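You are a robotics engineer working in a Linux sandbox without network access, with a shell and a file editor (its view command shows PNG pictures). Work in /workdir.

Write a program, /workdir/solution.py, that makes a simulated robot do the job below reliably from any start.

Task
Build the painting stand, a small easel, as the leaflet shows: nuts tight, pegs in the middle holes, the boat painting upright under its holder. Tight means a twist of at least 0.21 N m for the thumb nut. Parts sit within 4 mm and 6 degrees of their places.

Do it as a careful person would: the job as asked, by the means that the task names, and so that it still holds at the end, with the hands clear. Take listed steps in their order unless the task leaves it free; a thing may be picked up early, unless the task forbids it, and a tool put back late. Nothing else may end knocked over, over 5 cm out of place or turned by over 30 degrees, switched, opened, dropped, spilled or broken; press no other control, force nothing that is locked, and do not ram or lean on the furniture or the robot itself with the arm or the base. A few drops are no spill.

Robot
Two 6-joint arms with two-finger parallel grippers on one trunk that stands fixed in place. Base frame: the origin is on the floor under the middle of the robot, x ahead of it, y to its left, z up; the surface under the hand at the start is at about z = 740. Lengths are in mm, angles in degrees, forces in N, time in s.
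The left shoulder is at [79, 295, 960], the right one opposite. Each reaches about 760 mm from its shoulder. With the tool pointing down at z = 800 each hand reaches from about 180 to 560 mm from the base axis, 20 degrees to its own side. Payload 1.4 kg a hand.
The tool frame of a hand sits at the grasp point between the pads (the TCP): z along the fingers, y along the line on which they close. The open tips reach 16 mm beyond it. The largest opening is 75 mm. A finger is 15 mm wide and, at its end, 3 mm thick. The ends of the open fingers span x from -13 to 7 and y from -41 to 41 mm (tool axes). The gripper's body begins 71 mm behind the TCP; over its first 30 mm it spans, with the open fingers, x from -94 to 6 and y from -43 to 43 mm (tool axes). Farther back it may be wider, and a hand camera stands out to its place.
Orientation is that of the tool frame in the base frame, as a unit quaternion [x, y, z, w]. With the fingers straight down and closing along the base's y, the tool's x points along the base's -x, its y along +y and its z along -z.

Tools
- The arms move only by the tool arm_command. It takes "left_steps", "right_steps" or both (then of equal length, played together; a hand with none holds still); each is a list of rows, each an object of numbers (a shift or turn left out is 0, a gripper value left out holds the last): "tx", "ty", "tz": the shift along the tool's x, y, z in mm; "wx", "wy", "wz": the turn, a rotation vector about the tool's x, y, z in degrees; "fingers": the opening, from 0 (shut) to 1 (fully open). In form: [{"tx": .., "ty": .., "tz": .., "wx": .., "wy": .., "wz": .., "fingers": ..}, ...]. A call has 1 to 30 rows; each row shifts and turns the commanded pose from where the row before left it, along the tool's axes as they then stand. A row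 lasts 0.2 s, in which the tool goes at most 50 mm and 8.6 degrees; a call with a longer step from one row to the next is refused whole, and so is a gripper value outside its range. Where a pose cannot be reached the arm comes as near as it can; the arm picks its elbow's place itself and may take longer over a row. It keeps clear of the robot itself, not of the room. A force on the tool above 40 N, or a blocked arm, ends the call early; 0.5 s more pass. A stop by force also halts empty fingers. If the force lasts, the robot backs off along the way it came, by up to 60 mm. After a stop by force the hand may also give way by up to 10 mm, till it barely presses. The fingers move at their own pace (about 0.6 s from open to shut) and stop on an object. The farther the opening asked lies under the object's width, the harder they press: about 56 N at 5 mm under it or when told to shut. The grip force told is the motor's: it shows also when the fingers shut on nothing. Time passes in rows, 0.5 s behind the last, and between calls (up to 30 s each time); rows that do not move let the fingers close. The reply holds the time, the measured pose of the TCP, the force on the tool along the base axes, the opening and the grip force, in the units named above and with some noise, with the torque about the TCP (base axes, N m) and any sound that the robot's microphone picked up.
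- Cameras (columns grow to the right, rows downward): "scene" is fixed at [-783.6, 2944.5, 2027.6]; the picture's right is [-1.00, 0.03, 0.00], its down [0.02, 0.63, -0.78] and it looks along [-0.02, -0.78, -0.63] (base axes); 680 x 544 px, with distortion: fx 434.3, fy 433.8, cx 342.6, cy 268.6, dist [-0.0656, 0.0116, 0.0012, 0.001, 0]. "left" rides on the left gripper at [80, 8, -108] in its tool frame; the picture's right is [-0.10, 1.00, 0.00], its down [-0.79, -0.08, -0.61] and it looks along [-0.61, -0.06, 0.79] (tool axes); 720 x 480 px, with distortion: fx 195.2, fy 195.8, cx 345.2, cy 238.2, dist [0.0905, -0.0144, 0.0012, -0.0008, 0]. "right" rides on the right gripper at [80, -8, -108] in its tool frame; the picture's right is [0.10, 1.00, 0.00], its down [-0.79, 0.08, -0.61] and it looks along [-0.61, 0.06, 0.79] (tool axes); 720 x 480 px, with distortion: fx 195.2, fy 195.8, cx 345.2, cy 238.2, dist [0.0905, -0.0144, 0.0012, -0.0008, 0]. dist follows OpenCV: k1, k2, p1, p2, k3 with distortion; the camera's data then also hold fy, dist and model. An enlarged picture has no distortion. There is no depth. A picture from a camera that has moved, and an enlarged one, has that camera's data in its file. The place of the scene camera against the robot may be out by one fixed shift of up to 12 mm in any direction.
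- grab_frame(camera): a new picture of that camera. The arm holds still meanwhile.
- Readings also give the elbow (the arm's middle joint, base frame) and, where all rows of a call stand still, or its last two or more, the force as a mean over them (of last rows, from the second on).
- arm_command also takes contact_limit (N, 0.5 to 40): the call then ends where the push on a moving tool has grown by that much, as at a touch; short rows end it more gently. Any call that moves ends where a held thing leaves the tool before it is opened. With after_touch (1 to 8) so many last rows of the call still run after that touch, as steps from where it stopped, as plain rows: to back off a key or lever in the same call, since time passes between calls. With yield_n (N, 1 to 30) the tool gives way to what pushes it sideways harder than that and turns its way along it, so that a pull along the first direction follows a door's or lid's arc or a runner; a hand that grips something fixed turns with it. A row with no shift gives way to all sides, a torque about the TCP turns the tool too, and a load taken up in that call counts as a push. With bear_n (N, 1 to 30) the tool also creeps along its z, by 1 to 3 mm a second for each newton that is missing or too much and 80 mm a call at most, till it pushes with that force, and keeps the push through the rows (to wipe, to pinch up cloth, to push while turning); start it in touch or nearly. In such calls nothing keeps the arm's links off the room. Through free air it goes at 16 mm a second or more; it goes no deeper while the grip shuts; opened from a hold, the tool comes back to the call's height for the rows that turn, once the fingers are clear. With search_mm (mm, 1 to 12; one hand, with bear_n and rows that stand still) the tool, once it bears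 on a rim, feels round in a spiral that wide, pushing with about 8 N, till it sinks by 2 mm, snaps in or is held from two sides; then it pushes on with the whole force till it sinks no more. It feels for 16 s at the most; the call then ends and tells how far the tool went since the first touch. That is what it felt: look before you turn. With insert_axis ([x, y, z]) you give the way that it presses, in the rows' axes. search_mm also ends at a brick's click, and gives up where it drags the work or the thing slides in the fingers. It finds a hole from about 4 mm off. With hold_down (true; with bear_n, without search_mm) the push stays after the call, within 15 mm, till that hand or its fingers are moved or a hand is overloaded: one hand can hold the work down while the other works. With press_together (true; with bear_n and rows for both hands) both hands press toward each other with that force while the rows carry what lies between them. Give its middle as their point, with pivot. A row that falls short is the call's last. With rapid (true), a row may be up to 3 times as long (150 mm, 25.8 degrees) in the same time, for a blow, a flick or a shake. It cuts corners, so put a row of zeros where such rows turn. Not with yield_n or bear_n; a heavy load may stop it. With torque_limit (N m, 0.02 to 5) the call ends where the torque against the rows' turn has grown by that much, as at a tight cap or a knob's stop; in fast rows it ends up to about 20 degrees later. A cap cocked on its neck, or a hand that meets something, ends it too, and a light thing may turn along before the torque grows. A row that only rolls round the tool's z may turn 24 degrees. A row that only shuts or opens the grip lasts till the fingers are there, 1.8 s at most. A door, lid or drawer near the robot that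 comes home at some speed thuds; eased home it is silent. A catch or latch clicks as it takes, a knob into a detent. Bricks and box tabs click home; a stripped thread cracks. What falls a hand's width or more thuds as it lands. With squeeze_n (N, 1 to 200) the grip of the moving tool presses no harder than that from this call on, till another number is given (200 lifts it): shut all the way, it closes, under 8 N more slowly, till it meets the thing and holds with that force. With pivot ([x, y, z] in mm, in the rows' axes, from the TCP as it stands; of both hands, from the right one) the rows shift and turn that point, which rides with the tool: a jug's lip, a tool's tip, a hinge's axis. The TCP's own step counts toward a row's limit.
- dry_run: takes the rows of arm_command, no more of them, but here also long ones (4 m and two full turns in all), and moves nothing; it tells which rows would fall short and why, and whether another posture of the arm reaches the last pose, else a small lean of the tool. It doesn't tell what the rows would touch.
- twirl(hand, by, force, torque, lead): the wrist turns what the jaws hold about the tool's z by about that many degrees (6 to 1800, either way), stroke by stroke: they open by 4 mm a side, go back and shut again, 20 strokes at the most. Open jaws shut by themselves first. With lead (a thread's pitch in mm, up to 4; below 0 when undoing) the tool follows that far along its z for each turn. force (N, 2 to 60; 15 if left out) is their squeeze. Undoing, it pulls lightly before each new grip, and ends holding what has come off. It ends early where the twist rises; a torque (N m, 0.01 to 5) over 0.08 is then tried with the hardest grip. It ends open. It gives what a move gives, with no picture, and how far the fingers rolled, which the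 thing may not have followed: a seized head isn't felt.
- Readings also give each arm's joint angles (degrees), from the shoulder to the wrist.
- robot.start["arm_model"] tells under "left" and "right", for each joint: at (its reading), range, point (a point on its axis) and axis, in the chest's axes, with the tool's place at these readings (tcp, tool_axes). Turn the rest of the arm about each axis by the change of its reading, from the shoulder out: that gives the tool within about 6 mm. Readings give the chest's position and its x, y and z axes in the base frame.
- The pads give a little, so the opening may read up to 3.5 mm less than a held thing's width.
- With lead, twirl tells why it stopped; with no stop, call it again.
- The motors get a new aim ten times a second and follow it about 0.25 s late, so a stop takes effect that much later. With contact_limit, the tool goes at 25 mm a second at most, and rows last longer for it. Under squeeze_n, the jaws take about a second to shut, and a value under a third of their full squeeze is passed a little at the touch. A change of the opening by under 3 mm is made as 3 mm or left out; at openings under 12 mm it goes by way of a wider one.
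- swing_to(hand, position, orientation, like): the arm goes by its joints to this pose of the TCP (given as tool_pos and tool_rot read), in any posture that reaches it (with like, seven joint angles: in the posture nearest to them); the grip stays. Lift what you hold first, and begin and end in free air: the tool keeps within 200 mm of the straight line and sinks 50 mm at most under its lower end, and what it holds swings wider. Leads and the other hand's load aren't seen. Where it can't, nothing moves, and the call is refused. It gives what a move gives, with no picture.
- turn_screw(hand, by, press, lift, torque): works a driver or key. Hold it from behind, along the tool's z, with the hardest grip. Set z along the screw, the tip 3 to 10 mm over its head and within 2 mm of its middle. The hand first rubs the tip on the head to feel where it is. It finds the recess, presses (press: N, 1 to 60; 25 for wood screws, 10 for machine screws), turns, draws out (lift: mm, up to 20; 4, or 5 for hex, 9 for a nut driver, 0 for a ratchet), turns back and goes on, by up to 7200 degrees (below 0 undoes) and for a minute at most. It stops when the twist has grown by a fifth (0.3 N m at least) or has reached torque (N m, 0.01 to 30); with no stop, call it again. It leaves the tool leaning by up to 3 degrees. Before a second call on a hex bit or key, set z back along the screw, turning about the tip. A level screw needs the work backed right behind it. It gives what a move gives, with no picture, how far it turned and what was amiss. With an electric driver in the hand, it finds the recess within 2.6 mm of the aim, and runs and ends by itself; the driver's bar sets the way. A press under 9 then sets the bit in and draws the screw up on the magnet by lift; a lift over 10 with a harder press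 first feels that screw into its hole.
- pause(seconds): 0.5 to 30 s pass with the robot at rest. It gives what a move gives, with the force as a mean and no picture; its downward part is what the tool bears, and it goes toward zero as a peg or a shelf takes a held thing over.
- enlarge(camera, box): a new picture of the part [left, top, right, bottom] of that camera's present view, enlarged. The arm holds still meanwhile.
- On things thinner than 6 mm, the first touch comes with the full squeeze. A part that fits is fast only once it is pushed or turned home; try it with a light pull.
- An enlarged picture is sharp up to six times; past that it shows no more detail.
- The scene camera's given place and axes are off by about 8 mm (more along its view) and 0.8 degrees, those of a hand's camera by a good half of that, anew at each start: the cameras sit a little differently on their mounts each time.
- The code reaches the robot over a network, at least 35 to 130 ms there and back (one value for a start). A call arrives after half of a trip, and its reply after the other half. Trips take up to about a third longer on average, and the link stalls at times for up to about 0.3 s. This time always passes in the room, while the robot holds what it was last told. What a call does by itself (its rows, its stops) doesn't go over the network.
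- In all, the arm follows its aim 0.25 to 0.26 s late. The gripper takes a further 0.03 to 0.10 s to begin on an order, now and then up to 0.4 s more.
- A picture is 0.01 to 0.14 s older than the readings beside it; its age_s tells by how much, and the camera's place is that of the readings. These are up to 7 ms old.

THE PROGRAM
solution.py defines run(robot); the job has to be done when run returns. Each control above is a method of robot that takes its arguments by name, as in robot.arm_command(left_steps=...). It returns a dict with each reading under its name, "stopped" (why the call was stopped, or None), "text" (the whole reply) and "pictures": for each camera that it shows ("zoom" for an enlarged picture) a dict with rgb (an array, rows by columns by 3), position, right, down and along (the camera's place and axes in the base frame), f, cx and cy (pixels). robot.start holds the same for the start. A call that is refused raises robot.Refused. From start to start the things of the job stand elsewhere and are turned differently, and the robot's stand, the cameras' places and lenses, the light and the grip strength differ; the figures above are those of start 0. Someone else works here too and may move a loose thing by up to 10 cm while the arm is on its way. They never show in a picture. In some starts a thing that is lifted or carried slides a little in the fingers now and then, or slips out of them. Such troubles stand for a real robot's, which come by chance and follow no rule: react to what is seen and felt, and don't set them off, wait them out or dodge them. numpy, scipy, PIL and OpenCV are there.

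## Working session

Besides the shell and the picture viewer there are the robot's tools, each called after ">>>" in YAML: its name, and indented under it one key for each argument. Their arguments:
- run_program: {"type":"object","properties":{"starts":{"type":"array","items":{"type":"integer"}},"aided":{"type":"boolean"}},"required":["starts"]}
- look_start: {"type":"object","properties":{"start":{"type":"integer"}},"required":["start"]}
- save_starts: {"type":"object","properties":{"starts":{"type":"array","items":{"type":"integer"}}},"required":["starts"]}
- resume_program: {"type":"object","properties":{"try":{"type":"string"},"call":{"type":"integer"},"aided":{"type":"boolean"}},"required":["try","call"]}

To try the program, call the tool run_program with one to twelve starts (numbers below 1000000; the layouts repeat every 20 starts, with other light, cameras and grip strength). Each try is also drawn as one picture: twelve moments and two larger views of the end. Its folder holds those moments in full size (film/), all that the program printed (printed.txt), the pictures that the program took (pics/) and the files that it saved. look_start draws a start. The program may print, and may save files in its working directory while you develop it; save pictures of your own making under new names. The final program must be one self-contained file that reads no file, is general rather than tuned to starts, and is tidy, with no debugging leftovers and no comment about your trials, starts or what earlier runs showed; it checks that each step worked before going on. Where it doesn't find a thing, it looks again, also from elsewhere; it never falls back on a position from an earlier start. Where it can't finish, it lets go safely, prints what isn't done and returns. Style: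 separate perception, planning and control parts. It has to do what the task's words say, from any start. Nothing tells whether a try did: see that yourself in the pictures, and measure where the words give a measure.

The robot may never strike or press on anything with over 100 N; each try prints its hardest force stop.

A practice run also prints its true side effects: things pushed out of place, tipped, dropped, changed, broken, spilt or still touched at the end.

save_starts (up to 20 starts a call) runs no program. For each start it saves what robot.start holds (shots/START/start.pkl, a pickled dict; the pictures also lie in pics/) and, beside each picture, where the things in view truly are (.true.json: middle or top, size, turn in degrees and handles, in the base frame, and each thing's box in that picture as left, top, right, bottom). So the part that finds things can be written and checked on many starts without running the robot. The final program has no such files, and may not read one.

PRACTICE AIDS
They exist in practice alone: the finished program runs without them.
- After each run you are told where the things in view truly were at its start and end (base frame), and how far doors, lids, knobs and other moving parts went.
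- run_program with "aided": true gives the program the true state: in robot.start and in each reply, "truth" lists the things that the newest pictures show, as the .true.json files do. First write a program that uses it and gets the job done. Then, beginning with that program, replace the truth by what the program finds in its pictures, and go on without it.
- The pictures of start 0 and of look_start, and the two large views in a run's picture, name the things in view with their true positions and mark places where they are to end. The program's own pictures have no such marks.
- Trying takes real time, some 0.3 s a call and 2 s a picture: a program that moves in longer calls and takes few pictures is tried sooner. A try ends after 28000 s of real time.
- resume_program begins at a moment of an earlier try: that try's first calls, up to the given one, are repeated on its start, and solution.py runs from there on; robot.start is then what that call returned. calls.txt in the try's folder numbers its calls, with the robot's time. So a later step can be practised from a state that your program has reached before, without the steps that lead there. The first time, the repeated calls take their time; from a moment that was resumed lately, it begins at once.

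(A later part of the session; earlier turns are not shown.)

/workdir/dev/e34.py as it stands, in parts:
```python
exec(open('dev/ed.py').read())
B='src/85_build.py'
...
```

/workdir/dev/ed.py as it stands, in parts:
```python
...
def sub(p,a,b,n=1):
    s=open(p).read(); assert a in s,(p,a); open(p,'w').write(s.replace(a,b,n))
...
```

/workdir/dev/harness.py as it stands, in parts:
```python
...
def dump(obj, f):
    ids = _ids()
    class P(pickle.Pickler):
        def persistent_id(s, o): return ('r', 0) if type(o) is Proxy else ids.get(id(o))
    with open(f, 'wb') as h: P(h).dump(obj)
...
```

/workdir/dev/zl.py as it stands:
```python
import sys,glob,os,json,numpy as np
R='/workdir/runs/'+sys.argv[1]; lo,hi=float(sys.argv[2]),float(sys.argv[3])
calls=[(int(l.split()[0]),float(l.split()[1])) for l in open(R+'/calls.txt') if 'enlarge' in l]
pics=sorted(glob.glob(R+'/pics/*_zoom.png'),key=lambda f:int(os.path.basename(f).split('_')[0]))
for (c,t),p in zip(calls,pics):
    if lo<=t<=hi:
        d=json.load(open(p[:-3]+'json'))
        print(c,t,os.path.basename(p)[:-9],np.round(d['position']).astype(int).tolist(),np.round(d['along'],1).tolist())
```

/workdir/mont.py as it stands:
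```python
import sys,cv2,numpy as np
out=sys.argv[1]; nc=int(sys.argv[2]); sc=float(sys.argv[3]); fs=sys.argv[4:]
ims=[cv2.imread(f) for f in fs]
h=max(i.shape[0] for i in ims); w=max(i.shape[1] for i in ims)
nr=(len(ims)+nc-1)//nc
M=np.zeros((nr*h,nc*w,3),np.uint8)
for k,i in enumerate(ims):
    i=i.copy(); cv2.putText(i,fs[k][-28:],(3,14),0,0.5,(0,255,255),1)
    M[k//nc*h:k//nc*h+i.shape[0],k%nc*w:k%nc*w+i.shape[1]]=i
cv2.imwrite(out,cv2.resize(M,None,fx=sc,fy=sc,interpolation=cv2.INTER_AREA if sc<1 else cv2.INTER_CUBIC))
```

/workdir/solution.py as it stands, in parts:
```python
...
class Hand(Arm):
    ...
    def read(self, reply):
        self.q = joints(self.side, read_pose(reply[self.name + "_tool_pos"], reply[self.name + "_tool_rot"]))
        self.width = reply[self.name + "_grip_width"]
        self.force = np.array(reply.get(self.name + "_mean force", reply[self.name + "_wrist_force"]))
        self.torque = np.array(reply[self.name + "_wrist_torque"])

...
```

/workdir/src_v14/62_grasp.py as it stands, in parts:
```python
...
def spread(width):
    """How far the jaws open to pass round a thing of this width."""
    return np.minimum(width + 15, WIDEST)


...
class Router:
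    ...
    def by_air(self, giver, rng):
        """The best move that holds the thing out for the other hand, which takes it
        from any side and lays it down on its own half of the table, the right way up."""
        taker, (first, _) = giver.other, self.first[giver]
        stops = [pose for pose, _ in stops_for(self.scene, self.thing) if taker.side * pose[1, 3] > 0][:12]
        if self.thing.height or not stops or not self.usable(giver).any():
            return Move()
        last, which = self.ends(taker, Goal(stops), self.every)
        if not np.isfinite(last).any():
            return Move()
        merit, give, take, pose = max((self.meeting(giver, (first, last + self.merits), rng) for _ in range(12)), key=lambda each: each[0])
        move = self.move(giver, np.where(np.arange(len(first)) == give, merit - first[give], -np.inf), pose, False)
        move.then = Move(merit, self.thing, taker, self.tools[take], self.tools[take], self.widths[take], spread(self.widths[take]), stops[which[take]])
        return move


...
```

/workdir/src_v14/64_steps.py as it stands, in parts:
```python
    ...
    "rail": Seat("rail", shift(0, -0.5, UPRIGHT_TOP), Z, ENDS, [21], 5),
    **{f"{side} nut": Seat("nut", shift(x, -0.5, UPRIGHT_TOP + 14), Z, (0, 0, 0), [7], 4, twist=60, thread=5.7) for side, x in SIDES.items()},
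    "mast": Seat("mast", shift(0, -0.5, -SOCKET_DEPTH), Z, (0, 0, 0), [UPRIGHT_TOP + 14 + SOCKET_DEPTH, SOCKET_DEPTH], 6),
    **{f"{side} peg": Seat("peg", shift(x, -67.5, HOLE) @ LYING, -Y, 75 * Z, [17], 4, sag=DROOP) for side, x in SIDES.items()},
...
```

```bash
cd /workdir && sed -n '1833,2296p' solution.py
```

```text
class Trouble(Exception):
    """A step cannot be finished as things stand."""


class Slipped(Trouble):
    """The load has left the fingers."""


def read_pose(position, quaternion):
    pose = shift(*position)
    pose[:3, :3] = Rotation.from_quat(quaternion).as_matrix()
    return pose


def camera_pose(picture):
    return frame(picture["right"], picture["along"], picture["position"])


def eased(count):
    share = np.arange(1, count + 1) / count
    return share * share * (3 - 2 * share)


class Hand(Arm):
    """An arm that can be moved. q is the posture that it reads, aim the one that it was told."""

    LAG = 0.6                                     # degrees that friction leaves between the two
    STIFFNESS = np.repeat((1.4, 0.175), 3)        # N m for a degree between the two

    def __init__(self, robot, name, at_rest):
        picture = robot.grab_frame(camera=name)["pictures"][name]
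        tool = read_pose(at_rest[name + "_tool_pos"], at_rest[name + "_tool_rot"])
        super().__init__(SIDE[name], inv(tool) @ camera_pose(picture))
        self.robot, self.name, self.lens = robot, name, View(picture, None)
        self.other, self.load, self.bound = None, None, ()
        self.read(at_rest)
        self.aim, self.opening, self.span, self.slipped = self.q, self.width, 0.0, False

    def read(self, reply):
        self.q = joints(self.side, read_pose(reply[self.name + "_tool_pos"], reply[self.name + "_tool_rot"]))
        self.width = reply[self.name + "_grip_width"]
        self.force = np.array(reply.get(self.name + "_mean force", reply[self.name + "_wrist_force"]))
        self.torque = np.array(reply[self.name + "_wrist_torque"])

    @property
    def holds(self):
        return self.load is not None and not self.slipped and self.width > self.span - 3

    @property
    def lag(self):
        """The part of the aim's lead that only overcomes friction."""
        return np.clip(self.aim - self.q, -self.LAG, self.LAG)

    def lean(self, force, point):
        """The lead at which the soft joints exert just this force, through this point."""
        screws = self.slopes(self.q)[:, :6].T
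        speeds = screws[:, :3] + np.cross(np.radians(screws[:, 3:]), point)
        return np.degrees(speeds @ force) / 1000 / self.STIFFNESS

    def rows(self, postures):
        poses = links(self.side, np.array([self.aim, *postures]))[-1]
        return [dict(zip(("tx", "ty", "tz", "wx", "wy", "wz"), to_step(step).tolist()))
                for step in inv(poses[:-1]) @ poses[1:]]

    def paced(self, postures):
        """These postures, with more of them in between where one row would step too far."""
        corners = np.array([self.aim, *postures])
        poses = links(self.side, corners)[-1]
        counts = [int(max(mm / 48, degrees / 8.4)) + 1 for mm, degrees in map(gap, poses[:-1], poses[1:])]
        return np.vstack([np.linspace(a, b, count + 1)[1:] for a, b, count in zip(corners, corners[1:], counts)])

    def may_go(self, postures):
        """Whether the robot would let the hand go by these postures."""
        text = self.robot.dry_run(**{self.name + "_steps": self.rows(postures)})["text"]
        return "fall short" not in text

    def command(self, rows, **options):
        reply = self.robot.arm_command(**{self.name + "_steps": rows}, **options)
        self.read(reply)
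        self.other.read(reply)
        return reply

    def play(self, postures, opening=None, **options):
        """Aim at these postures, one a row. Returns why that was stopped, or None."""
        postures = self.paced(postures)
        for first in range(0, len(postures), 30):
            part = postures[first:first + 30]
            rows = self.rows(part)
            if opening is not None:
                self.opening, rows[0]["fingers"] = opening, float(np.clip(opening / WIDEST, 0, 1))
            lead, reply = self.aim - self.q, self.command(rows, **options)
            stopped = reply["stopped"]
            if not stopped and BARRED in reply["text"]:
                self.aim = self.q + lead
                return BARRED
            self.aim = self.q if stopped else part[-1]
            if stopped and self.load and "left the tool" in stopped:
                self.slipped = True
                raise Slipped(f"the {self.load.kind.name} has slipped out of the fingers")
            if stopped:
                return stopped
        return None

    def sweep(self, start, end):
        """The postures, one a row, of a smooth move by the joints."""
        poses = links(self.side, np.linspace(start, end, 9))[-1]
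        rows = 8 * max(max(mm / 44, degrees / 7.8) for mm, degrees in map(gap, poses[:-1], poses[1:]))
        return start + np.outer(eased(math.ceil(1.5 * max(rows, np.abs(end - start).max() / 11)) + 1), end - start)

    def travel(self, path, opening=None):
        """Go through free air by these postures, if the robot would go all the way. Returns why not, or None."""
        corners = [self.aim, *path]
        way = np.vstack([self.sweep(a, b) for a, b in zip(corners, corners[1:])])
        stopped = self.play(way, opening) if self.may_go(way[::-1][::len(way) // 30 + 1][::-1]) else BARRED
        self.aim = self.q + self.lag
        return stopped

    def line(self, tool, stride=12.0, rest=0, roughly=False):
        """Go straight to a true pose, by at most stride mm a row, and rest there for some rows;
        roughly is only as near to it as the joints allow."""
        start = self.tool()
        mm, degrees = gap(start, tool)
        count = math.ceil(1.5 * max(mm / stride, degrees / 6)) + (mm > 4)
        way = self.solve(np.array([blend(start, tool, share) for share in [*eased(max(count, 1)), *[1] * rest]]))
        if leeway(way).min() < 0 and not roughly:
            raise Trouble(f"the {self.name} hand cannot reach there")
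        return self.play(np.clip(way, *LIMITS) + self.aim - self.q)

    def withdraw(self):
        """Draw the open fingers back from what lies between them."""
        self.line(backed(self.tool(), 45), roughly=True)

    def press(self, tool, lead):
        """Aim beyond a true pose near by, by this lead of the joints."""
        aim = self.solve(tool) + lead
        if leeway(aim) < 0:
            raise Trouble(f"the {self.name} hand cannot reach there")
        self.play([*self.sweep(self.aim, aim), aim])

    def miss(self, tool, points, way=np.zeros(3)):
        """How far these points of the tool are off from where a true pose has them, across a way."""
        off = apply(self.tool(), points) - apply(tool, points)
        return np.linalg.norm(off - np.outer(off @ way, way), axis=1).max()

    def glide(self, tool, points, way, stages, within=0.6, tries=6):
        """Come up to a true pose against a way, stopping at these distances from it, so that friction
        stays on one side of the joints; then nudge the hand till these points of it are in line."""
        for out in stages:
            self.line(shift(*way * out) @ tool)
        for _ in range(tries):
            if self.miss(tool, points, way) < within:
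                break
            self.line(blend(self.tool(), shift(*way * stages[-1]) @ tool, 0.7))

    def shove(self, tool, way, most):
        """Push with the fingertips by short steps against a way, till a little past a true pose or with the most force."""
        force, lag = 0, self.lag
        for _ in range(20):
            before = self.tool()[:3, 3]
            out = (before - tool[:3, 3]) @ way
            if out < -3 or force > most:
                break
            self.press(shift(*way * (out - 3)) @ tool, lag + self.lean(-force * way, apply(self.tool(), PAD)))
            force += 2 * ((before - self.tool()[:3, 3]) @ way < 1.2)
        self.relax()

    def wiggle(self, way, radius):
        """Keep pushing, and go twice round a circle across a way, with a little twist about it."""
        tool, phase = self.tool(), np.linspace(0, 4 * np.pi, 21)[1:]
        size = radius * np.minimum(1, 2 * np.sin(phase / 4))
        circle = shift(size * np.cos(phase), size * np.sin(phase)) @ turn(Z, 0.4 * size * np.sin(1.5 * phase))
        self.play(self.solve(about(frame(np.roll(way, 1), way, apply(tool, PAD)), circle) @ tool) + self.aim - self.q)

    def relax(self):
        """Stop pushing on whatever is touched."""
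        lead = self.aim - self.q
        self.play(self.sweep(self.aim, self.aim - lead + np.clip(lead, -0.3, 0.3)))

    def grip(self, opening, **options):
        return self.play([self.aim] * 2, opening, **options)

    def pinch(self, tool, squeeze):
        """Go in to a true pose from just before it, and shut the fingers there; a little farther
        out if the robot would not let the hand come so near to its trunk."""
        tools = shift(x=np.arange(0, 5, 1.5)) @ tool
        tool = next((out for out in tools if self.may_go([self.solve(shift(x=-2.5) @ out) + self.aim - self.q])), tool)
        self.glide(tool, [PAD], way_out(tool), (18, 5, 0), within=1.0, tries=2)
        self.grip(0, squeeze_n=squeeze)

    def picture(self, box):
        """An enlarged picture, placed by what is known of the arm's errors."""
        picture = self.robot.enlarge(camera=self.name, box=[float(edge) for edge in box])["pictures"]["zoom"]
        self.q = joints(self.side, camera_pose(picture) @ inv(self.seat))
        return Shot(picture, self, (self, self.other))

    def picture_of(self, points, border=15.0):
        """An enlarged picture of what lies this near to these points."""
        self.lens.pose = self.tool() @ self.mount()
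        pixels = self.lens.project(np.vstack([points + border * way for way in (X, Y, Z, -X, -Y, -Z)]))
        pixels = np.clip(pixels, *FIELD)
        size = np.maximum(np.ptp(pixels, axis=0), (150, 110))
        middle = np.clip((pixels.min(0) + pixels.max(0)) / 2, FIELD[0] + size / 2, FIELD[1] - size / 2)
        return self.picture(np.r_[middle - size / 2, middle + size / 2])


# =============================================================================
# Control: looking, taking and laying down
# =============================================================================

FINGER_BOX, WIDE_BOX = (200, 170, 490, 330), (130, 0, 570, 290)
SURVEY = [PARKED, ((420, 380, 1050), 0, 27), ((400, 130, 1050), -12, 25), ((290, 110, 1015), -22, 14), ((260, 170, 1000), -8, -2)]
PATCHES = [np.array((x, y)) for x in (270, 460, 640) for y in range(-480, 481, 240)]


class Worker:
    """Both hands, with what they know of the table."""

    def __init__(self, robot):
        self.robot = robot
        at_rest = robot.pause(seconds=1.0)
        self.hands = [Hand(robot, name, at_rest) for name in SIDE]
        self.hands[0].other, self.hands[1].other = self.hands[::-1]
        self.scene = Scene(self.hands)
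        self.rng = np.random.default_rng(0)

    def space(self, hand):
        return Space(hand, self.scene.obstacles(but=(hand.load,)), load_points(hand))

    def go(self, hand, q, opening=None):
        """Bring a hand to a posture round all that is known; the other one makes way if it has to.
        The fingers open before they set out, unless they are hemmed in there."""
        if opening is not None and opening > hand.width + 3 and self.space(hand).room(hand.q, opening)[0] > MARGIN / 2:
            hand.grip(opening)
        q, narrow = reachable(q), min(hand.width, WIDEST if opening is None else opening)
        if Space(hand, []).room(q, narrow)[0] < MARGIN and hand.other.load is None:
            self.park(hand.other)
        path = self.space(hand).path(hand.q, q, narrow, self.rng)
        if path is None:
            raise Trouble(f"the {hand.name} hand has no free way")
        if hand.travel(path, opening if opening == narrow else None):
            raise Trouble(f"the {hand.name} hand was stopped on its way")
        if opening is not None and opening > narrow:
            hand.grip(opening)

    def park(self, hand):
        q = stance(hand, *PARKED)
        if np.abs(q - hand.q).max() > 3:
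            path = self.space(hand).path(hand.q, q, hand.width, self.rng)
            if path is None or hand.travel(path):
                raise Trouble(f"the {hand.name} hand cannot get clear")

    def survey(self):
        """Look the table over from well above it; find the kit and learn the arms' errors."""
        for hand in self.hands:
            self.scene.see_fingers(hand.picture(FINGER_BOX))
        for hand in sorted(self.hands, key=lambda hand: -abs(hand.tool()[1, 3])):
            hand.travel([stance(hand, *PARKED)])
        shots = []
        for aside in ((0, 0, 0), (-30, 50, 0), (10, -50, 0)):
            for hand in self.hands:
                for position, yaw, pitch in SURVEY:
                    hand.travel([stance(hand, np.add(position, aside), yaw, pitch)])
                    shots.append(hand.picture(WIDE_BOX))
                hand.travel([stance(hand, *PARKED)])
            if self.scene.find_base(shots):
                return self.scene.find_rest(shots)
        raise Trouble("the base is not to be seen")

    def view(self, hand, points, **wishes):
        """Go where the hand's camera sees these points, and take a picture."""
        blinds = [*self.scene.bodies(), (TRUNK, hand.stand())] + [(shape, hand.other.tool()) for shape in gripper(round(hand.other.width))]
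        space = self.space(hand)
        for q in space.viewpoints(points, blinds=blinds, **wishes)[:4]:
            path = space.path(hand.q, q, hand.width, self.rng)
            stopped = BARRED if path is None else hand.travel(path)
            if not stopped:
                return hand.picture_of(points, 35)
            if stopped != BARRED:
                raise Trouble(f"the {hand.name} hand met something on its way")
        return None

    def search(self, thing):
        """Look for a lost thing from new viewpoints: where it was last, and then all over the table."""
        last, shots = thing.middle[:2], []
        for spot in [last, last, *sorted(PATCHES, key=lambda spot: np.linalg.norm(spot - last))]:
            hand, middle = self.hands[int(spot[1] < 0)], np.r_[spot, TABLE + 5]
            self.park(hand.other)
            shot = self.view(hand, middle + ring(70 + thing.shape.size.max() / 3, 8), distance=290 + 0.7 * thing.height,
                             unlike=[unit(shot.pose[:3, 3] - middle) for shot in shots[-1:]])
            if shot:
                shot.blinds = [(tall.shape, tall.pose) for tall in self.scene.things if tall.height]
                shots.append(shot)
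                if len(shots) > 1 and self.scene.find_lost(thing, shots):
                    return
        thing.sought += 1
        raise Trouble(f"the {thing.kind.name} is not to be found")

    def inspect(self, thing):
        """Look at a tall thing from the front, and search for it if it does not show."""
        hand = self.hands[int(thing.middle[1] < 0)]
        self.park(hand.other)
        self.scene.loosen(thing, on_table(thing.pose, 4, 2))
        shot = self.view(hand, thing.corners[::len(thing.corners) // 30 + 1], toward=thing.pose[:3, :3] @ (0, -0.7, 1),
                         distance=130 + thing.shape.size.max())
        if shot and not self.scene.sight(shot, thing):
            self.scene.lose(thing)
            self.search(thing)

    def confirm(self, hand, thing):
        """Make sure that a thing lies on the table where it is believed to, unless the robot itself
        hides it. One that has just been found unmoved may show but faintly, as in the hand's shadow."""
        shot, trusted, thing.unmoved = hand.picture_of(thing.corners), thing.unmoved, False
        if len(Outline(shot, thing.shape, thing.pose, shot.robot).pixels) < 50:
            return
        self.scene.loosen(thing, doubt((2.5, 2.5, 1), (0.3, 0.3, 2), inv(thing.pose) @ shift(*thing.middle)))
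        shows = self.scene.sight(shot, thing, least=0.25 if trusted else 0.4)
        if not (trusted or shows and self.scene.lies_there(shot, thing)):
            self.scene.lose(thing)
            raise Trouble(f"the {thing.kind.name} is not where it was")

    def seize(self, move):
        """Go in from just before a thing, and shut the fingers on it."""
        hand, thing = move.hand, move.thing
        tool = thing.pose @ move.pick
        hand.pinch(tool, 200)
        if not -5 < hand.width - move.width < 3:
            thing.missed.append((move.width, tool[:3, 2]))
            hand.grip(move.opening)
            hand.withdraw()
            raise Trouble(f"the grip on the {thing.kind.name} is amiss")
        slid = (inv(tool) @ hand.tool())[:3, 3] * (1, 0, 1)
        hold = inv(move.tool @ shift(*slid))
        self.scene.put(thing, hold, doubt((1.2, 0.4, 1.2), (1, 2, 1), inv(hold) @ shift(*PAD)), hand)
        hand.load, hand.span, hand.slipped = thing, hand.width, False

    def come_up(self, move):
        """Bring the open fingers before a thing, and see that it is there."""
        self.park(move.hand.other)
        self.go(move.hand, move.hand.solve(backed(move.thing.pose @ move.pick, 45)), move.opening)
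        self.confirm(move.hand, move.thing)

    def take(self, move):
        hand = move.hand
        self.come_up(move)
        self.seize(move)
        hand.line(raised(hand.tool(), 45), roughly=True)
        self.check_hold(hand)

    def check_hold(self, hand):
        """Make sure that the load is still held, and see how it sits in the fingers."""
        thing = hand.load
        if not hand.holds:
            raise Slipped(f"the {thing.kind.name} has slipped out of the fingers")
        self.scene.loosen(thing, in_fingers(thing, 2.5, 3))
        shot = hand.picture_of(thing.corners)
        if not self.scene.sight(shot, thing) and self.scene.slid_far(shot, thing):
            raise Trouble(f"the {thing.kind.name} has slid far in the fingers")
        if thing.shape is NUT and self.scene.upside_down(shot, thing):
            raise Trouble("the nut is held the other way up")

    def release(self, hand, wider=11):
        """Open the fingers; the load stays where it is believed to be."""
        thing = hand.load
        self.scene.put(thing, thing.pose, doubt(2.5, 2.5, shift(*thing.shape.middle)))
        hand.load = None
        hand.grip(min(hand.span + wider, WIDEST))

    def lay_down(self, hand, pose, above=0):
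        """Set the load down at a pose on the table, or let it go so far above that."""
        thing = hand.load
        self.go(hand, hand.solve(raised(pose, 40) @ inv(thing.place.pose)))
        self.check_hold(hand)
        tool = raised(pose, above) @ inv(thing.place.pose)
        hand.glide(tool, [PAD], Z, (15, 6), tries=0)
        hand.line(raised(tool, -2), 4)
        hand.relax()
        self.release(hand, 16 + thing.berth)
        hand.withdraw()
        self.scene.put(thing, pose, on_table(pose, 3, 3))
        self.confirm(hand, thing)

    def pass_on(self, move):
        """Hold the load out, and let the other hand take it over. Returns that hand's move."""
        giver, taker, thing = move.hand, move.hand.other, move.thing
        self.go(giver, giver.solve(move.pose @ inv(thing.place.pose)))
        self.check_hold(giver)
        self.go(taker, taker.solve(backed(thing.pose @ move.then.pick, 45)), move.then.opening)
        for mm in (45, 25):
            taker.line(backed(thing.pose @ move.then.pick, mm))
            self.scene.sight(taker.picture_of(thing.corners), thing)
        self.seize(move.then)
        giver.load = None
        giver.grip(move.opening)
        giver.withdraw()
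        self.park(giver)
        self.check_hold(taker)
        return move.then

    def put_away(self, hand):
        """Lay the load down on any free spot, whichever way up the grasp allows, as low as the fingers can go."""
        thing = hand.load
        space = Space(hand, self.scene.bodies(but=(thing,)), later=True)
        for above, rest in itertools.product((0, 5, 10, 18), thing.kind.rests[thing.kind.raised:]):
            poses = [pose @ same for pose, _ in stops_for(self.scene, thing, rest) for same in thing.kind.alike]
            (merit,), (best,) = Goal(shift(z=above) @ np.reshape(poses, (-1, 4, 4))).merit(space, inv(thing.place.pose)[None], [hand.span])
            if np.isfinite(merit):
                return self.lay_down(hand, poses[best], above)
        raise Trouble(f"there is no spot for the {thing.kind.name}")

    def clear_away(self, thing, site):
        """Lay a thing down on a handy spot off the building site. Returns whether there is a grasp for that."""
        move = move_aside(self.scene, self.hands, thing, site)
        if np.isfinite(move.merit):
            self.take(move)
            self.lay_down(move.hand, move.pose)
        return np.isfinite(move.merit)

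    def unblock(self, thing):
        """Lay aside one of the parts that hem a thing in."""
        if not any(self.clear_away(other, self.scene.named("base")[0].pose) for other in neighbours(self.scene, thing)):
            raise Trouble(f"the {thing.kind.name} cannot be got at")

    def drag(self, thing):
        """Draw a thing along the table to where it is easier to take, and find it again."""
        plan = drags(self.scene, self.hands, thing)
        if plan is None:
            return self.unblock(thing)
        move, way = plan
        hand = move.hand
        self.come_up(move)
        hand.pinch(thing.pose @ move.pick, 12)
        hand.glide(shift(*way) @ thing.pose @ move.pick, [PAD], -unit(way), (45, 30, 15, 0), tries=0)
        hand.grip(move.opening)
        hand.withdraw()
        self.scene.put(thing, shift(*way) @ thing.pose, doubt(0, 0))
        self.scene.lose(thing)
        self.search(thing)

    def fetch(self, things, goal):
        """Take one of these things so that it can be brought to the goal. If need be,
        it is first drawn nearer or laid down once more. Returns the move that is under way."""
        for _ in range(6):
            if things[0].kind.name == "painting":
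                self.inspect(things[0])
            move = next_move(self.scene, self.hands, things, goal, self.rng)
            if np.isfinite(move.merit):
                self.take(move)
                if move.last:
                    return move
                if move.then:
                    move = self.pass_on(move)
                self.lay_down(move.hand, move.pose)
                things = [move.thing]
            else:
                self.drag(min(things, key=lambda thing: thing.middle[0]))
        raise Trouble(f"no grasp brings the {things[0].kind.name} to its place")

    def stand_back(self):
        """Empty the hands and bring them clear."""
        for hand in self.hands:
            hand.relax()
            hand.bound = ()
            if hand.holds:
                self.put_away(hand)
```

```bash
cd /workdir && sed -n '43,47p' src/62_grasp.py; head -3 src/10_geometry.py | cat -A | cut -c1-60; sed -n '60,67p' src/66_spots.py
```

```text
                        + [row for row in pinches(X, 12.2, along(Z, (24, 32)), -2) if not grazes(PEG, shift(z=-3) @ row[0], 12.2)]),
        "nut": lambda: ([row for yaw in (0, 10, 20) for z, merit, depths in ((9.5, 0, (10, 12.5)), (11.3, -2.5, (12.5,)), (7, -2.5, (12.5,)))
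                         for row in pinches(X, 28, [z * Z], merit, depths, turn(Z, yaw), step=47 / 6)]
                        + pinches(Z, 14, along(X, (-4, 4), 7 * Z), -6, depths=(12.5,), step=15)),
    }[kind.name]()
"""Build the painting stand from its kit.$
$
Perception  The parts' shapes are fitted to edges in the han
def ease(scene, hands, sites, seat, tilt):
    """The leeway of the joints at a seat, for its part picked with the tool tilted so far at most.
    A hand on the far side from the part counts for less."""
    tools = grasps(seat.kind)[0]
    tools = shift(*seat.entry) @ seat.pose @ tools[tools[:, 2, 2] < -math.cos(math.radians(tilt))]
    y = sum(thing.middle[1] for thing in scene.named(seat.kind.name))
    return np.max([np.minimum(leeway(hand.solve(sites[:, None] @ tools)).max(1), 12) - 5 * (hand.side * y < -100) for hand in hands], axis=0)
```

```bash
cd /workdir && python3 - <<'E'
exec(open('dev/ed.py').read())
sub('src/62_grasp.py','''[row for yaw in (0, 10, 20) for z, merit, depths in ((9.5''','''[row for yaw in (0, 10, 20)
                         for z, merit, depths in ((9.5''')
sub('src/62_grasp.py','''self.tools[take], self.tools[take], self.widths[take], spread(self.widths[take]), stops[which[take]])''','''self.tools[take], self.tools[take], self.widths[take],
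                         spread(self.widths[take]), stops[which[take]])''')
sub('src/64_steps.py','''twist=60, thread=5.7) for side''','''twist=60, thread=5.7)
       for side''')
sub('src/66_spots.py','''- 5 * (hand.side * y < -100) for hand in hands], axis=0)''','''- 5 * (hand.side * y < -100)
                   for hand in hands], axis=0)''')
E
./build.sh && python3 dev/unused.py && python3 -c "
import ast
print('same tree:', ast.dump(ast.parse(open('solution.py').read()))==ast.dump(ast.parse(open('final_076.py').read())))"; cp solution.py final_077.py
```

```text
140 0
same tree: True
```

>>> run_program:
  starts: [166,167,168,169,170,171,172]

```text
start 166: the program ran to its end; ended at 2130 s after 1340 calls; force stops 0; side effects: none; picture: runs/077_start166/film.png
truly, at the start (base frame, mm): easel base middle [495.0, 38.0, 775.0], turned -82.0 degrees; easel upright middle [359.0, 308.0, 749.0], turned 8.0 degrees; ledge peg middle [354.0, -206.0, 758.0], turned -79.0 degrees; easel upright middle [453.0, 299.0, 749.0], turned -4.0 degrees; ledge peg middle [365.0, -266.0, 758.0], turned -79.0 degrees; easel mast middle [288.0, 271.0, 746.0], turned 4.0 degrees; cross rail middle [500.0, 325.0, 747.0], turned -90.0 degrees; canvas ledge middle [557.0, 353.0, 755.0], turned -92.0 degrees; canvas holder middle [589.0, -392.0, 751.0], turned -167.0 degrees; boat painting middle [599.0, -236.0, 836.0], turned -78.0 degrees; thumb nut middle [299.0, -86.0, 747.0], turned 173.0 degrees; thumb nut middle [291.0, -326.0, 747.0], turned 35.0 degrees; peg rest middle [355.0, -237.0, 749.0], turned -79.0 degrees; slotted rest middle [599.0, -236.0, 755.0], turned -78.0 degrees
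truly, at the end (base frame, mm): easel base middle [337.0, 22.0, 775.0], turned -99.0 degrees; easel upright middle [322.0, -77.0, 871.0], turned 81.0 degrees; ledge peg middle [288.0, -71.0, 844.0], turned -112.0 degrees; easel upright middle [352.0, 120.0, 871.0], turned 81.0 degrees; ledge peg middle [318.0, 125.0, 844.0], turned -100.0 degrees; easel mast middle [344.0, 21.0, 920.0], turned -99.0 degrees; cross rail middle [350.0, 20.0, 962.0], turned -99.0 degrees; canvas ledge middle [303.0, 27.0, 857.0], turned -98.0 degrees; canvas holder middle [351.0, 19.0, 1042.0], turned -100.0 degrees; boat painting middle [327.0, 23.0, 950.0], turned -99.0 degrees; thumb nut middle [336.0, -79.0, 976.0], turned -95.0 degrees; thumb nut middle [366.0, 118.0, 976.0], turned 85.0 degrees; peg rest middle [355.0, -237.0, 749.0], turned -80.0 degrees
Trouble: the grip on the nut is amiss
Trouble: the nut is not where it was
Trouble: the nut is held the other way up
Trouble: the nut is held the other way up
The stand is built.

start 167: the program ran to its end; ended at 1099 s after 673 calls; force stops 0; side effects: none; picture: runs/077_start167/film.png
truly, at the start (base frame, mm): easel base middle [309.0, -38.0, 775.0], turned 78.0 degrees; easel upright middle [275.0, 268.0, 749.0], turned -3.0 degrees; ledge peg middle [318.0, -265.0, 758.0], turned -74.0 degrees; easel upright middle [361.0, 325.0, 749.0], turned 8.0 degrees; ledge peg middle [335.0, -323.0, 758.0], turned -74.0 degrees; easel mast middle [219.0, 314.0, 746.0], turned 0.0 degrees; cross rail middle [523.0, 155.0, 747.0], turned -81.0 degrees; canvas ledge middle [429.0, 285.0, 755.0], turned -90.0 degrees; canvas holder middle [409.0, -427.0, 751.0], turned -64.0 degrees; boat painting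 middle [548.0, -203.0, 836.0], turned -118.0 degrees; thumb nut middle [232.0, -259.0, 747.0], turned -56.0 degrees; thumb nut middle [256.0, -399.0, 747.0], turned -107.0 degrees; peg rest middle [323.0, -295.0, 749.0], turned -74.0 degrees; slotted rest middle [548.0, -203.0, 755.0], turned -118.0 degrees
truly, at the end (base frame, mm): easel base middle [344.0, -58.0, 775.0], turned -105.0 degrees; easel upright middle [371.0, 38.0, 871.0], turned 75.0 degrees; ledge peg middle [318.0, -265.0, 758.0], turned -74.0 degrees; easel upright middle [318.0, -155.0, 871.0], turned 75.0 degrees; ledge peg middle [335.0, -323.0, 758.0], turned -74.0 degrees; easel mast middle [219.0, 314.0, 746.0], turned 0.0 degrees; cross rail middle [358.0, -62.0, 962.0], turned -105.0 degrees; canvas ledge middle [429.0, 285.0, 755.0], turned -90.0 degrees; canvas holder middle [409.0, -427.0, 751.0], turned -64.0 degrees; boat painting middle [548.0, -203.0, 836.0], turned -118.0 degrees; thumb nut middle [385.0, 34.0, 976.0], turned -20.0 degrees; thumb nut middle [167.0, -162.0, 747.0], turned 91.0 degrees; peg rest middle [323.0, -295.0, 749.0], turned -74.0 degrees; slotted rest middle [548.0, -203.0, 755.0], turned -118.0 degrees
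Trouble: the nut is not between the fingers
Trouble: the nut has not stayed on its stud
Trouble: the nut does not show on the easel
Trouble: the nut cannot be got at
Trouble: the nut cannot be got at
Trouble: the nut cannot be got at
Trouble: the nut cannot be got at
Trouble: the nut cannot be got at
Trouble: the nut cannot be got at
Trouble: the nut cannot be got at
Trouble: the nut cannot be got at
Not done: right nut, mast, left peg, right peg, ledge, left peg pressed home, right peg pressed home, painting, holder

start 168: the program ran to its end; ended at 1847 s after 1156 calls; force stops 0; side effects: none; picture: runs/077_start168/film.png
truly, at the start (base frame, mm): easel base middle [328.0, -30.0, 775.0], turned 17.0 degrees; easel upright middle [279.0, 302.0, 749.0], turned 1.0 degrees; ledge peg middle [432.0, -234.0, 758.0], turned -66.0 degrees; easel upright middle [334.0, 281.0, 749.0], turned -6.0 degrees; ledge peg middle [456.0, -290.0, 758.0], turned -66.0 degrees; easel mast middle [205.0, 305.0, 746.0], turned 11.0 degrees; cross rail middle [409.0, 283.0, 747.0], turned 88.0 degrees; canvas ledge middle [488.0, 299.0, 755.0], turned -81.0 degrees; canvas holder middle [336.0, -524.0, 751.0], turned -157.0 degrees; boat painting middle [557.0, -189.0, 836.0], turned -86.0 degrees; thumb nut middle [253.0, -278.0, 747.0], turned -149.0 degrees; thumb nut middle [470.0, -350.0, 747.0], turned 178.0 degrees; peg rest middle [440.0, -264.0, 749.0], turned -66.0 degrees; slotted rest middle [557.0, -189.0, 755.0], turned -86.0 degrees; leaflet middle [690.0, 252.0, 873.0], turned -84.0 degrees
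truly, at the end (base frame, mm): easel base middle [309.0, -10.0, 775.0], turned -65.0 degrees; easel upright middle [352.0, -100.0, 871.0], turned 115.0 degrees; ledge peg middle [236.0, 66.0, 844.0], turned -64.0 degrees; easel upright middle [267.0, 80.0, 871.0], turned 115.0 degrees; ledge peg middle [321.0, -115.0, 844.0], turned -78.0 degrees; easel mast middle [317.0, -7.0, 920.0], turned -65.0 degrees; cross rail middle [322.0, -5.0, 962.0], turned 115.0 degrees; canvas ledge middle [278.0, -25.0, 857.0], turned -65.0 degrees; canvas holder middle [323.0, -3.0, 1042.0], turned -65.0 degrees; boat painting middle [302.0, -14.0, 950.0], turned -65.0 degrees; thumb nut middle [281.0, 87.0, 976.0], turned -100.0 degrees; thumb nut middle [366.0, -94.0, 976.0], turned -66.0 degrees; peg rest middle [441.0, -266.0, 749.0], turned -65.0 degrees; slotted rest middle [549.0, -188.0, 755.0], turned -85.0 degrees
Trouble: the base has slipped out of the fingers
Trouble: the nut has slipped out of the fingers
Trouble: the nut is not between the fingers
A peg is out of the fingertips' reach.
The stand is built.

start 169: the program ran to its end; ended at 1779 s after 1159 calls; force stops 0; side effects: none; picture: runs/077_start169/film.png
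truly, at the start (base frame, mm): easel base middle [501.0, -118.0, 775.0], turned 93.0 degrees; easel upright middle [421.0, 224.0, 749.0], turned -6.0 degrees; ledge peg middle [409.0, -289.0, 758.0], turned -87.0 degrees; easel upright middle [490.0, 224.0, 749.0], turned 0.0 degrees; ledge peg middle [412.0, -350.0, 758.0], turned -87.0 degrees; easel mast middle [346.0, 212.0, 746.0], turned -3.0 degrees; cross rail middle [536.0, 235.0, 747.0], turned 94.0 degrees; canvas ledge middle [639.0, 253.0, 755.0], turned -95.0 degrees; canvas holder middle [554.0, -536.0, 751.0], turned 116.0 degrees; boat painting middle [680.0, -321.0, 836.0], turned -80.0 degrees; thumb nut middle [344.0, -73.0, 747.0], turned 97.0 degrees; thumb nut middle [505.0, -426.0, 747.0], turned 2.0 degrees; peg rest middle [406.0, -319.0, 749.0], turned -87.0 degrees
truly, at the end (base frame, mm): easel base middle [356.0, -77.0, 774.0], turned -85.0 degrees; easel upright middle [345.0, 22.0, 870.0], turned 95.0 degrees; ledge peg middle [329.0, -179.0, 842.0], turned -97.0 degrees; easel upright middle [362.0, -177.0, 870.0], turned 95.0 degrees; ledge peg middle [312.0, 20.0, 842.0], turned -89.0 degrees; easel mast middle [361.0, -76.0, 919.0], turned -85.0 degrees; cross rail middle [366.0, -76.0, 961.0], turned 95.0 degrees; canvas ledge middle [321.0, -80.0, 855.0], turned -85.0 degrees; canvas holder middle [366.0, -75.0, 1041.0], turned -85.0 degrees; boat painting middle [344.0, -78.0, 949.0], turned -85.0 degrees; thumb nut middle [376.0, -176.0, 975.0], turned 58.0 degrees; thumb nut middle [359.0, 23.0, 975.0], turned -43.0 degrees; peg rest middle [406.0, -321.0, 749.0], turned -86.0 degrees
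The stand is built.

start 170: the program ran to its end; ended at 2170 s after 1447 calls; force stops 0; side effects: none; picture: runs/077_start170/film.png
truly, at the start (base frame, mm): easel base middle [438.0, -50.0, 775.0], turned -86.0 degrees; easel upright middle [327.0, 247.0, 749.0], turned -2.0 degrees; ledge peg middle [397.0, -265.0, 758.0], turned -88.0 degrees; easel upright middle [380.0, 245.0, 749.0], turned 1.0 degrees; ledge peg middle [399.0, -326.0, 758.0], turned -88.0 degrees; easel mast middle [251.0, 206.0, 746.0], turned 9.0 degrees; cross rail middle [430.0, 251.0, 747.0], turned -94.0 degrees; canvas ledge middle [508.0, 241.0, 755.0], turned 91.0 degrees; canvas holder middle [363.0, -515.0, 751.0], turned -113.0 degrees; boat painting middle [627.0, -272.0, 836.0], turned -100.0 degrees; thumb nut middle [504.0, -276.0, 747.0], turned -79.0 degrees; thumb nut middle [433.0, -430.0, 747.0], turned -51.0 degrees; peg rest middle [394.0, -296.0, 749.0], turned -88.0 degrees
truly, at the end (base frame, mm): easel base middle [350.0, -57.0, 775.0], turned -84.0 degrees; easel upright middle [339.0, 42.0, 871.0], turned 96.0 degrees; ledge peg middle [302.0, 37.0, 843.0], turned -88.0 degrees; easel upright middle [360.0, -157.0, 871.0], turned 96.0 degrees; ledge peg middle [325.0, -161.0, 844.0], turned -88.0 degrees; easel mast middle [357.0, -57.0, 920.0], turned -84.0 degrees; cross rail middle [363.0, -56.0, 962.0], turned -84.0 degrees; canvas ledge middle [311.0, -62.0, 861.0], turned -83.0 degrees; canvas holder middle [364.0, -56.0, 1044.0], turned -84.0 degrees; boat painting middle [341.0, -59.0, 951.0], turned -84.0 degrees; thumb nut middle [353.0, 43.0, 976.0], turned -38.0 degrees; thumb nut middle [375.0, -155.0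, 976.0], turned -111.0 degrees; peg rest middle [393.0, -297.0, 749.0], turned -87.0 degrees
The stand is built.

start 171: the program ran to its end; ended at 1825 s after 1174 calls; force stops 0; side effects: none; picture: runs/077_start171/film.png
truly, at the start (base frame, mm): easel base middle [452.0, -4.0, 775.0], turned -91.0 degrees; easel upright middle [344.0, 273.0, 749.0], turned -2.0 degrees; ledge peg middle [322.0, -222.0, 758.0], turned -80.0 degrees; easel upright middle [390.0, 274.0, 749.0], turned 0.0 degrees; ledge peg middle [333.0, -282.0, 758.0], turned -80.0 degrees; easel mast middle [264.0, 282.0, 746.0], turned -9.0 degrees; cross rail middle [449.0, 291.0, 747.0], turned 88.0 degrees; canvas ledge middle [568.0, 295.0, 755.0], turned 94.0 degrees; canvas holder middle [400.0, -424.0, 751.0], turned 55.0 degrees; boat painting middle [540.0, -248.0, 836.0], turned -107.0 degrees; thumb nut middle [241.0, -191.0, 747.0], turned 60.0 degrees; thumb nut middle [449.0, -306.0, 747.0], turned 75.0 degrees; peg rest middle [323.0, -253.0, 749.0], turned -80.0 degrees; slotted rest middle [540.0, -248.0, 755.0], turned -107.0 degrees; leaflet middle [736.0, 221.0, 873.0], turned -84.0 degrees
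truly, at the end (base frame, mm): easel base middle [321.0, 0.0, 775.0], turned -99.0 degrees; easel upright middle [304.0, -98.0, 871.0], turned 80.0 degrees; ledge peg middle [271.0, -93.0, 844.0], turned -106.0 degrees; easel upright middle [336.0, 99.0, 871.0], turned 80.0 degrees; ledge peg middle [303.0, 105.0, 844.0], turned 111.0 degrees; easel mast middle [328.0, -1.0, 920.0], turned -99.0 degrees; cross rail middle [334.0, -2.0, 962.0], turned -99.0 degrees; canvas ledge middle [287.0, 7.0, 857.0], turned -99.0 degrees; canvas holder middle [335.0, -1.0, 1042.0], turned -100.0 degrees; boat painting middle [312.0, 3.0, 950.0], turned -100.0 degrees; thumb nut middle [351.0, 97.0, 976.0], turned 106.0 degrees; thumb nut middle [319.0, -101.0, 976.0], turned 18.0 degrees; peg rest middle [323.0, -254.0, 749.0], turned -79.0 degrees; slotted rest middle [540.0, -248.0, 755.0], turned -107.0 degrees
Trouble: the base is not where it was
Trouble: the right hand was stopped on its way
The stand is built.

start 172: the program ran to its end; ended at 1789 s after 1155 calls; force stops 0; side effects: none; picture: runs/077_start172/film.png
truly, at the start (base frame, mm): easel base middle [443.0, -21.0, 775.0], turned -84.0 degrees; easel upright middle [317.0, 293.0, 749.0], turned -3.0 degrees; ledge peg middle [325.0, -260.0, 758.0], turned -89.0 degrees; easel upright middle [408.0, 249.0, 749.0], turned 1.0 degrees; ledge peg middle [326.0, -321.0, 758.0], turned -89.0 degrees; easel mast middle [256.0, 320.0, 746.0], turned 2.0 degrees; cross rail middle [450.0, 275.0, 747.0], turned -90.0 degrees; canvas ledge middle [539.0, 264.0, 755.0], turned -77.0 degrees; canvas holder middle [394.0, -430.0, 751.0], turned -124.0 degrees; boat painting middle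 [510.0, -314.0, 836.0], turned -100.0 degrees; thumb nut middle [238.0, 32.0, 747.0], turned -66.0 degrees; thumb nut middle [274.0, -196.0, 747.0], turned 39.0 degrees; peg rest middle [321.0, -291.0, 749.0], turned -89.0 degrees; slotted rest middle [510.0, -314.0, 755.0], turned -100.0 degrees
truly, at the end (base frame, mm): easel base middle [407.0, -25.0, 775.0], turned -76.0 degrees; easel upright middle [384.0, 72.0, 871.0], turned 104.0 degrees; ledge peg middle [351.0, 63.0, 844.0], turned -77.0 degrees; easel upright middle [431.0, -122.0, 871.0], turned 104.0 degrees; ledge peg middle [398.0, -131.0, 844.0], turned -82.0 degrees; easel mast middle [414.0, -23.0, 920.0], turned 103.0 degrees; cross rail middle [419.0, -22.0, 962.0], turned -77.0 degrees; canvas ledge middle [373.0, -34.0, 857.0], turned -76.0 degrees; canvas holder middle [420.0, -22.0, 1043.0], turned -77.0 degrees; boat painting middle [398.0, -28.0, 950.0], turned -77.0 degrees; thumb nut middle [398.0, 75.0, 976.0], turned -34.0 degrees; thumb nut middle [445.0, -119.0, 976.0], turned -69.0 degrees; peg rest middle [321.0, -289.0, 749.0], turned -89.0 degrees; slotted rest middle [510.0, -314.0, 755.0], turned -100.0 degrees
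The stand is built.
```

```bash
cd /workdir && python3 dev/zl.py 077_start170 1380 2200 | cut -c1-60 | awk '{print $1,$2,$3,$4 $5 $6}' | paste - - -
```

```text
894 1400.3 952 [387,-280,1100]	901 1412.3 959 [239,262,912]	910 1421.6 968 [242,264,911]
914 1430.5 973 [268,-60,1154]	915 1430.7 974 [268,-60,1154]	918 1435.2 977 [257,-223,1077]
921 1441.0 980 [257,-322,903]	943 1465.5 1002 [237,-67,1000]	944 1465.7 1003 [237,-67,1000]
945 1466.1 1004 [237,-67,1000]	948 1469.6 1007 [244,-264,840]	951 1476.8 1010 [134,-175,994]
975 1501.8 1034 [229,-71,951]	976 1502.0 1035 [229,-71,951]	979 1505.6 1039 [196,-72,977]
984 1516.0 1044 [219,-277,861]	993 1525.0 1053 [234,-278,863]	997 1537.6 1057 [112,-36,901]
998 1537.8 1058 [112,-36,901]	1001 1542.8 1061 [170,48,1022]	1004 1548.8 1064 [183,194,926]
1019 1567.6 1079 [134,-31,894]	1020 1567.8 1080 [134,-31,894]	1023 1575.7 1083 [312,56,1069]
1026 1580.5 1086 [216,177,991]	1031 1584.5 1091 [123,-33,897]	1034 1589.2 1095 [310,56,1064]
1038 1597.9 1099 [228,200,966]	1057 1619.9 1118 [139,-33,893]	1058 1620.1 1119 [140,-33,893]
1063 1624.1 1124 [125,-36,895]	1066 1628.1 1127 [159,140,972]	1069 1634.5 1130 [304,57,1059]
1073 1644.7 1134 [302,237,923]	1093 1666.8 1154 [162,-38,897]	1094 1667.0 1155 [162,-38,896]
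1097 1670.8 1159 [158,-74,919]	1104 1688.6 1166 [240,-336,882]	1113 1697.6 1175 [248,-339,881]
1116 1702.4 1178 [160,-255,899]	1117 1702.6 1179 [160,-255,899]	1120 1710.7 1182 [253,3,971]
1123 1717.4 1185 [173,-180,1094]	1133 1731.2 1195 [177,-248,898]	1134 1731.4 1196 [177,-248,898]
1139 1735.2 1201 [165,-250,900]	1142 1740.4 1204 [212,-62,1007]	1145 1744.8 1207 [291,31,937]
1165 1765.6 1228 [198,-252,900]	1166 1765.8 1229 [198,-252,900]	1169 1769.3 1232 [191,-291,920]
1176 1788.0 1239 [498,160,920]	1183 1796.0 1246 [499,164,906]	1186 1802.0 1249 [330,266,907]
1193 1810.5 1256 [328,266,911]	1196 1812.4 1259 [300,264,913]	1204 1820.9 1267 [301,261,910]
1208 1831.7 1271 [280,32,1002]	1209 1832.0 1272 [280,32,1002]	1212 1836.7 1275 [158,-301,940]
1215 1845.3 1278 [16,-135,1099]	1235 1865.5 1299 [289,36,981]	1236 1865.8 1300 [289,36,981]
1239 1869.0 1303 [54,-116,1133]	1242 1876.0 1306 [219,-304,987]	1247 1881.8 1311 [167,-285,967]
1250 1888.1 1314 [90,-126,1153]	1255 1896.5 1319 [99,92,909]	1270 1913.0 1334 [103,94,910]
1275 1925.0 1339 [120,-222,910]	1278 1928.9 1342 [90,-181,1172]	1292 1945.9 1356 [124,-220,910]
1295 1952.0 1360 [334,-298,1030]	1300 1961.3 1365 [593,-330,1069]	1308 1969.7 1373 [603,-318,1067]
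1312 1981.9 1377 [355,-105,1155]	1313 1982.1 1378 [355,-105,1156]	1316 1988.6 1381 [146,-9,1011]
1319 1992.7 1384 [156,-128,1022]	1334 2006.7 1399 [366,-113,1138]	1335 2006.9 1400 [366,-113,1138]
1338 2012.2 1403 [158,6,1005]	1341 2017.7 1406 [166,-113,916]	1353 2028.6 1418 [365,-116,1137]
1354 2028.8 1419 [365,-116,1137]	1357 2034.1 1422 [157,5,1005]	1360 2038.5 1425 [278,83,1031]
1370 2047.8 1435 [362,-117,1137]	1371 2048.0 1436 [362,-117,1137]	1374 2052.8 1440 [164,29,994]
1377 2057.0 1443 [128,-124,958]	1381 2066.1 1447 [307,86,1029]	1386 2074.8 1452 [151,-6,999]
1389 2079.6 1455 [210,121,916]	1392 2083.7 1458 [278,80,1032]	1398 2098.8 1464 [216,-465,822]
1405 2106.8 1471 [233,-474,821]	1408 2114.2 1474 [239,-81,1135]	1409 2114.5 1475 [239,-81,1135]
1412 2121.0 1478 [161,136,1149]	1415 2127.1 1481 [368,228,1130]	1418 2133.6 1484 [186,64,1270]
1437 2154.2 1503 [235,-75,1090]	1438 2154.5 1504 [235,-75,1090]	1441 2158.1 1507 [220,-77,1131]
```

```bash
cd /workdir && P=runs/077_start170/pics; python3 mont.py v/a.png 3 0.6 $P/1306_zoom.png $P/1311_zoom.png $P/1314_zoom.png $P/1319_zoom.png $P/1334_zoom.png $P/1339_zoom.png $P/1356_zoom.png $P/1360_zoom.png $P/1455_zoom.png $P/1406_zoom.png $P/1443_zoom.png $P/1458_zoom.png
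```

```text
(no output)
```

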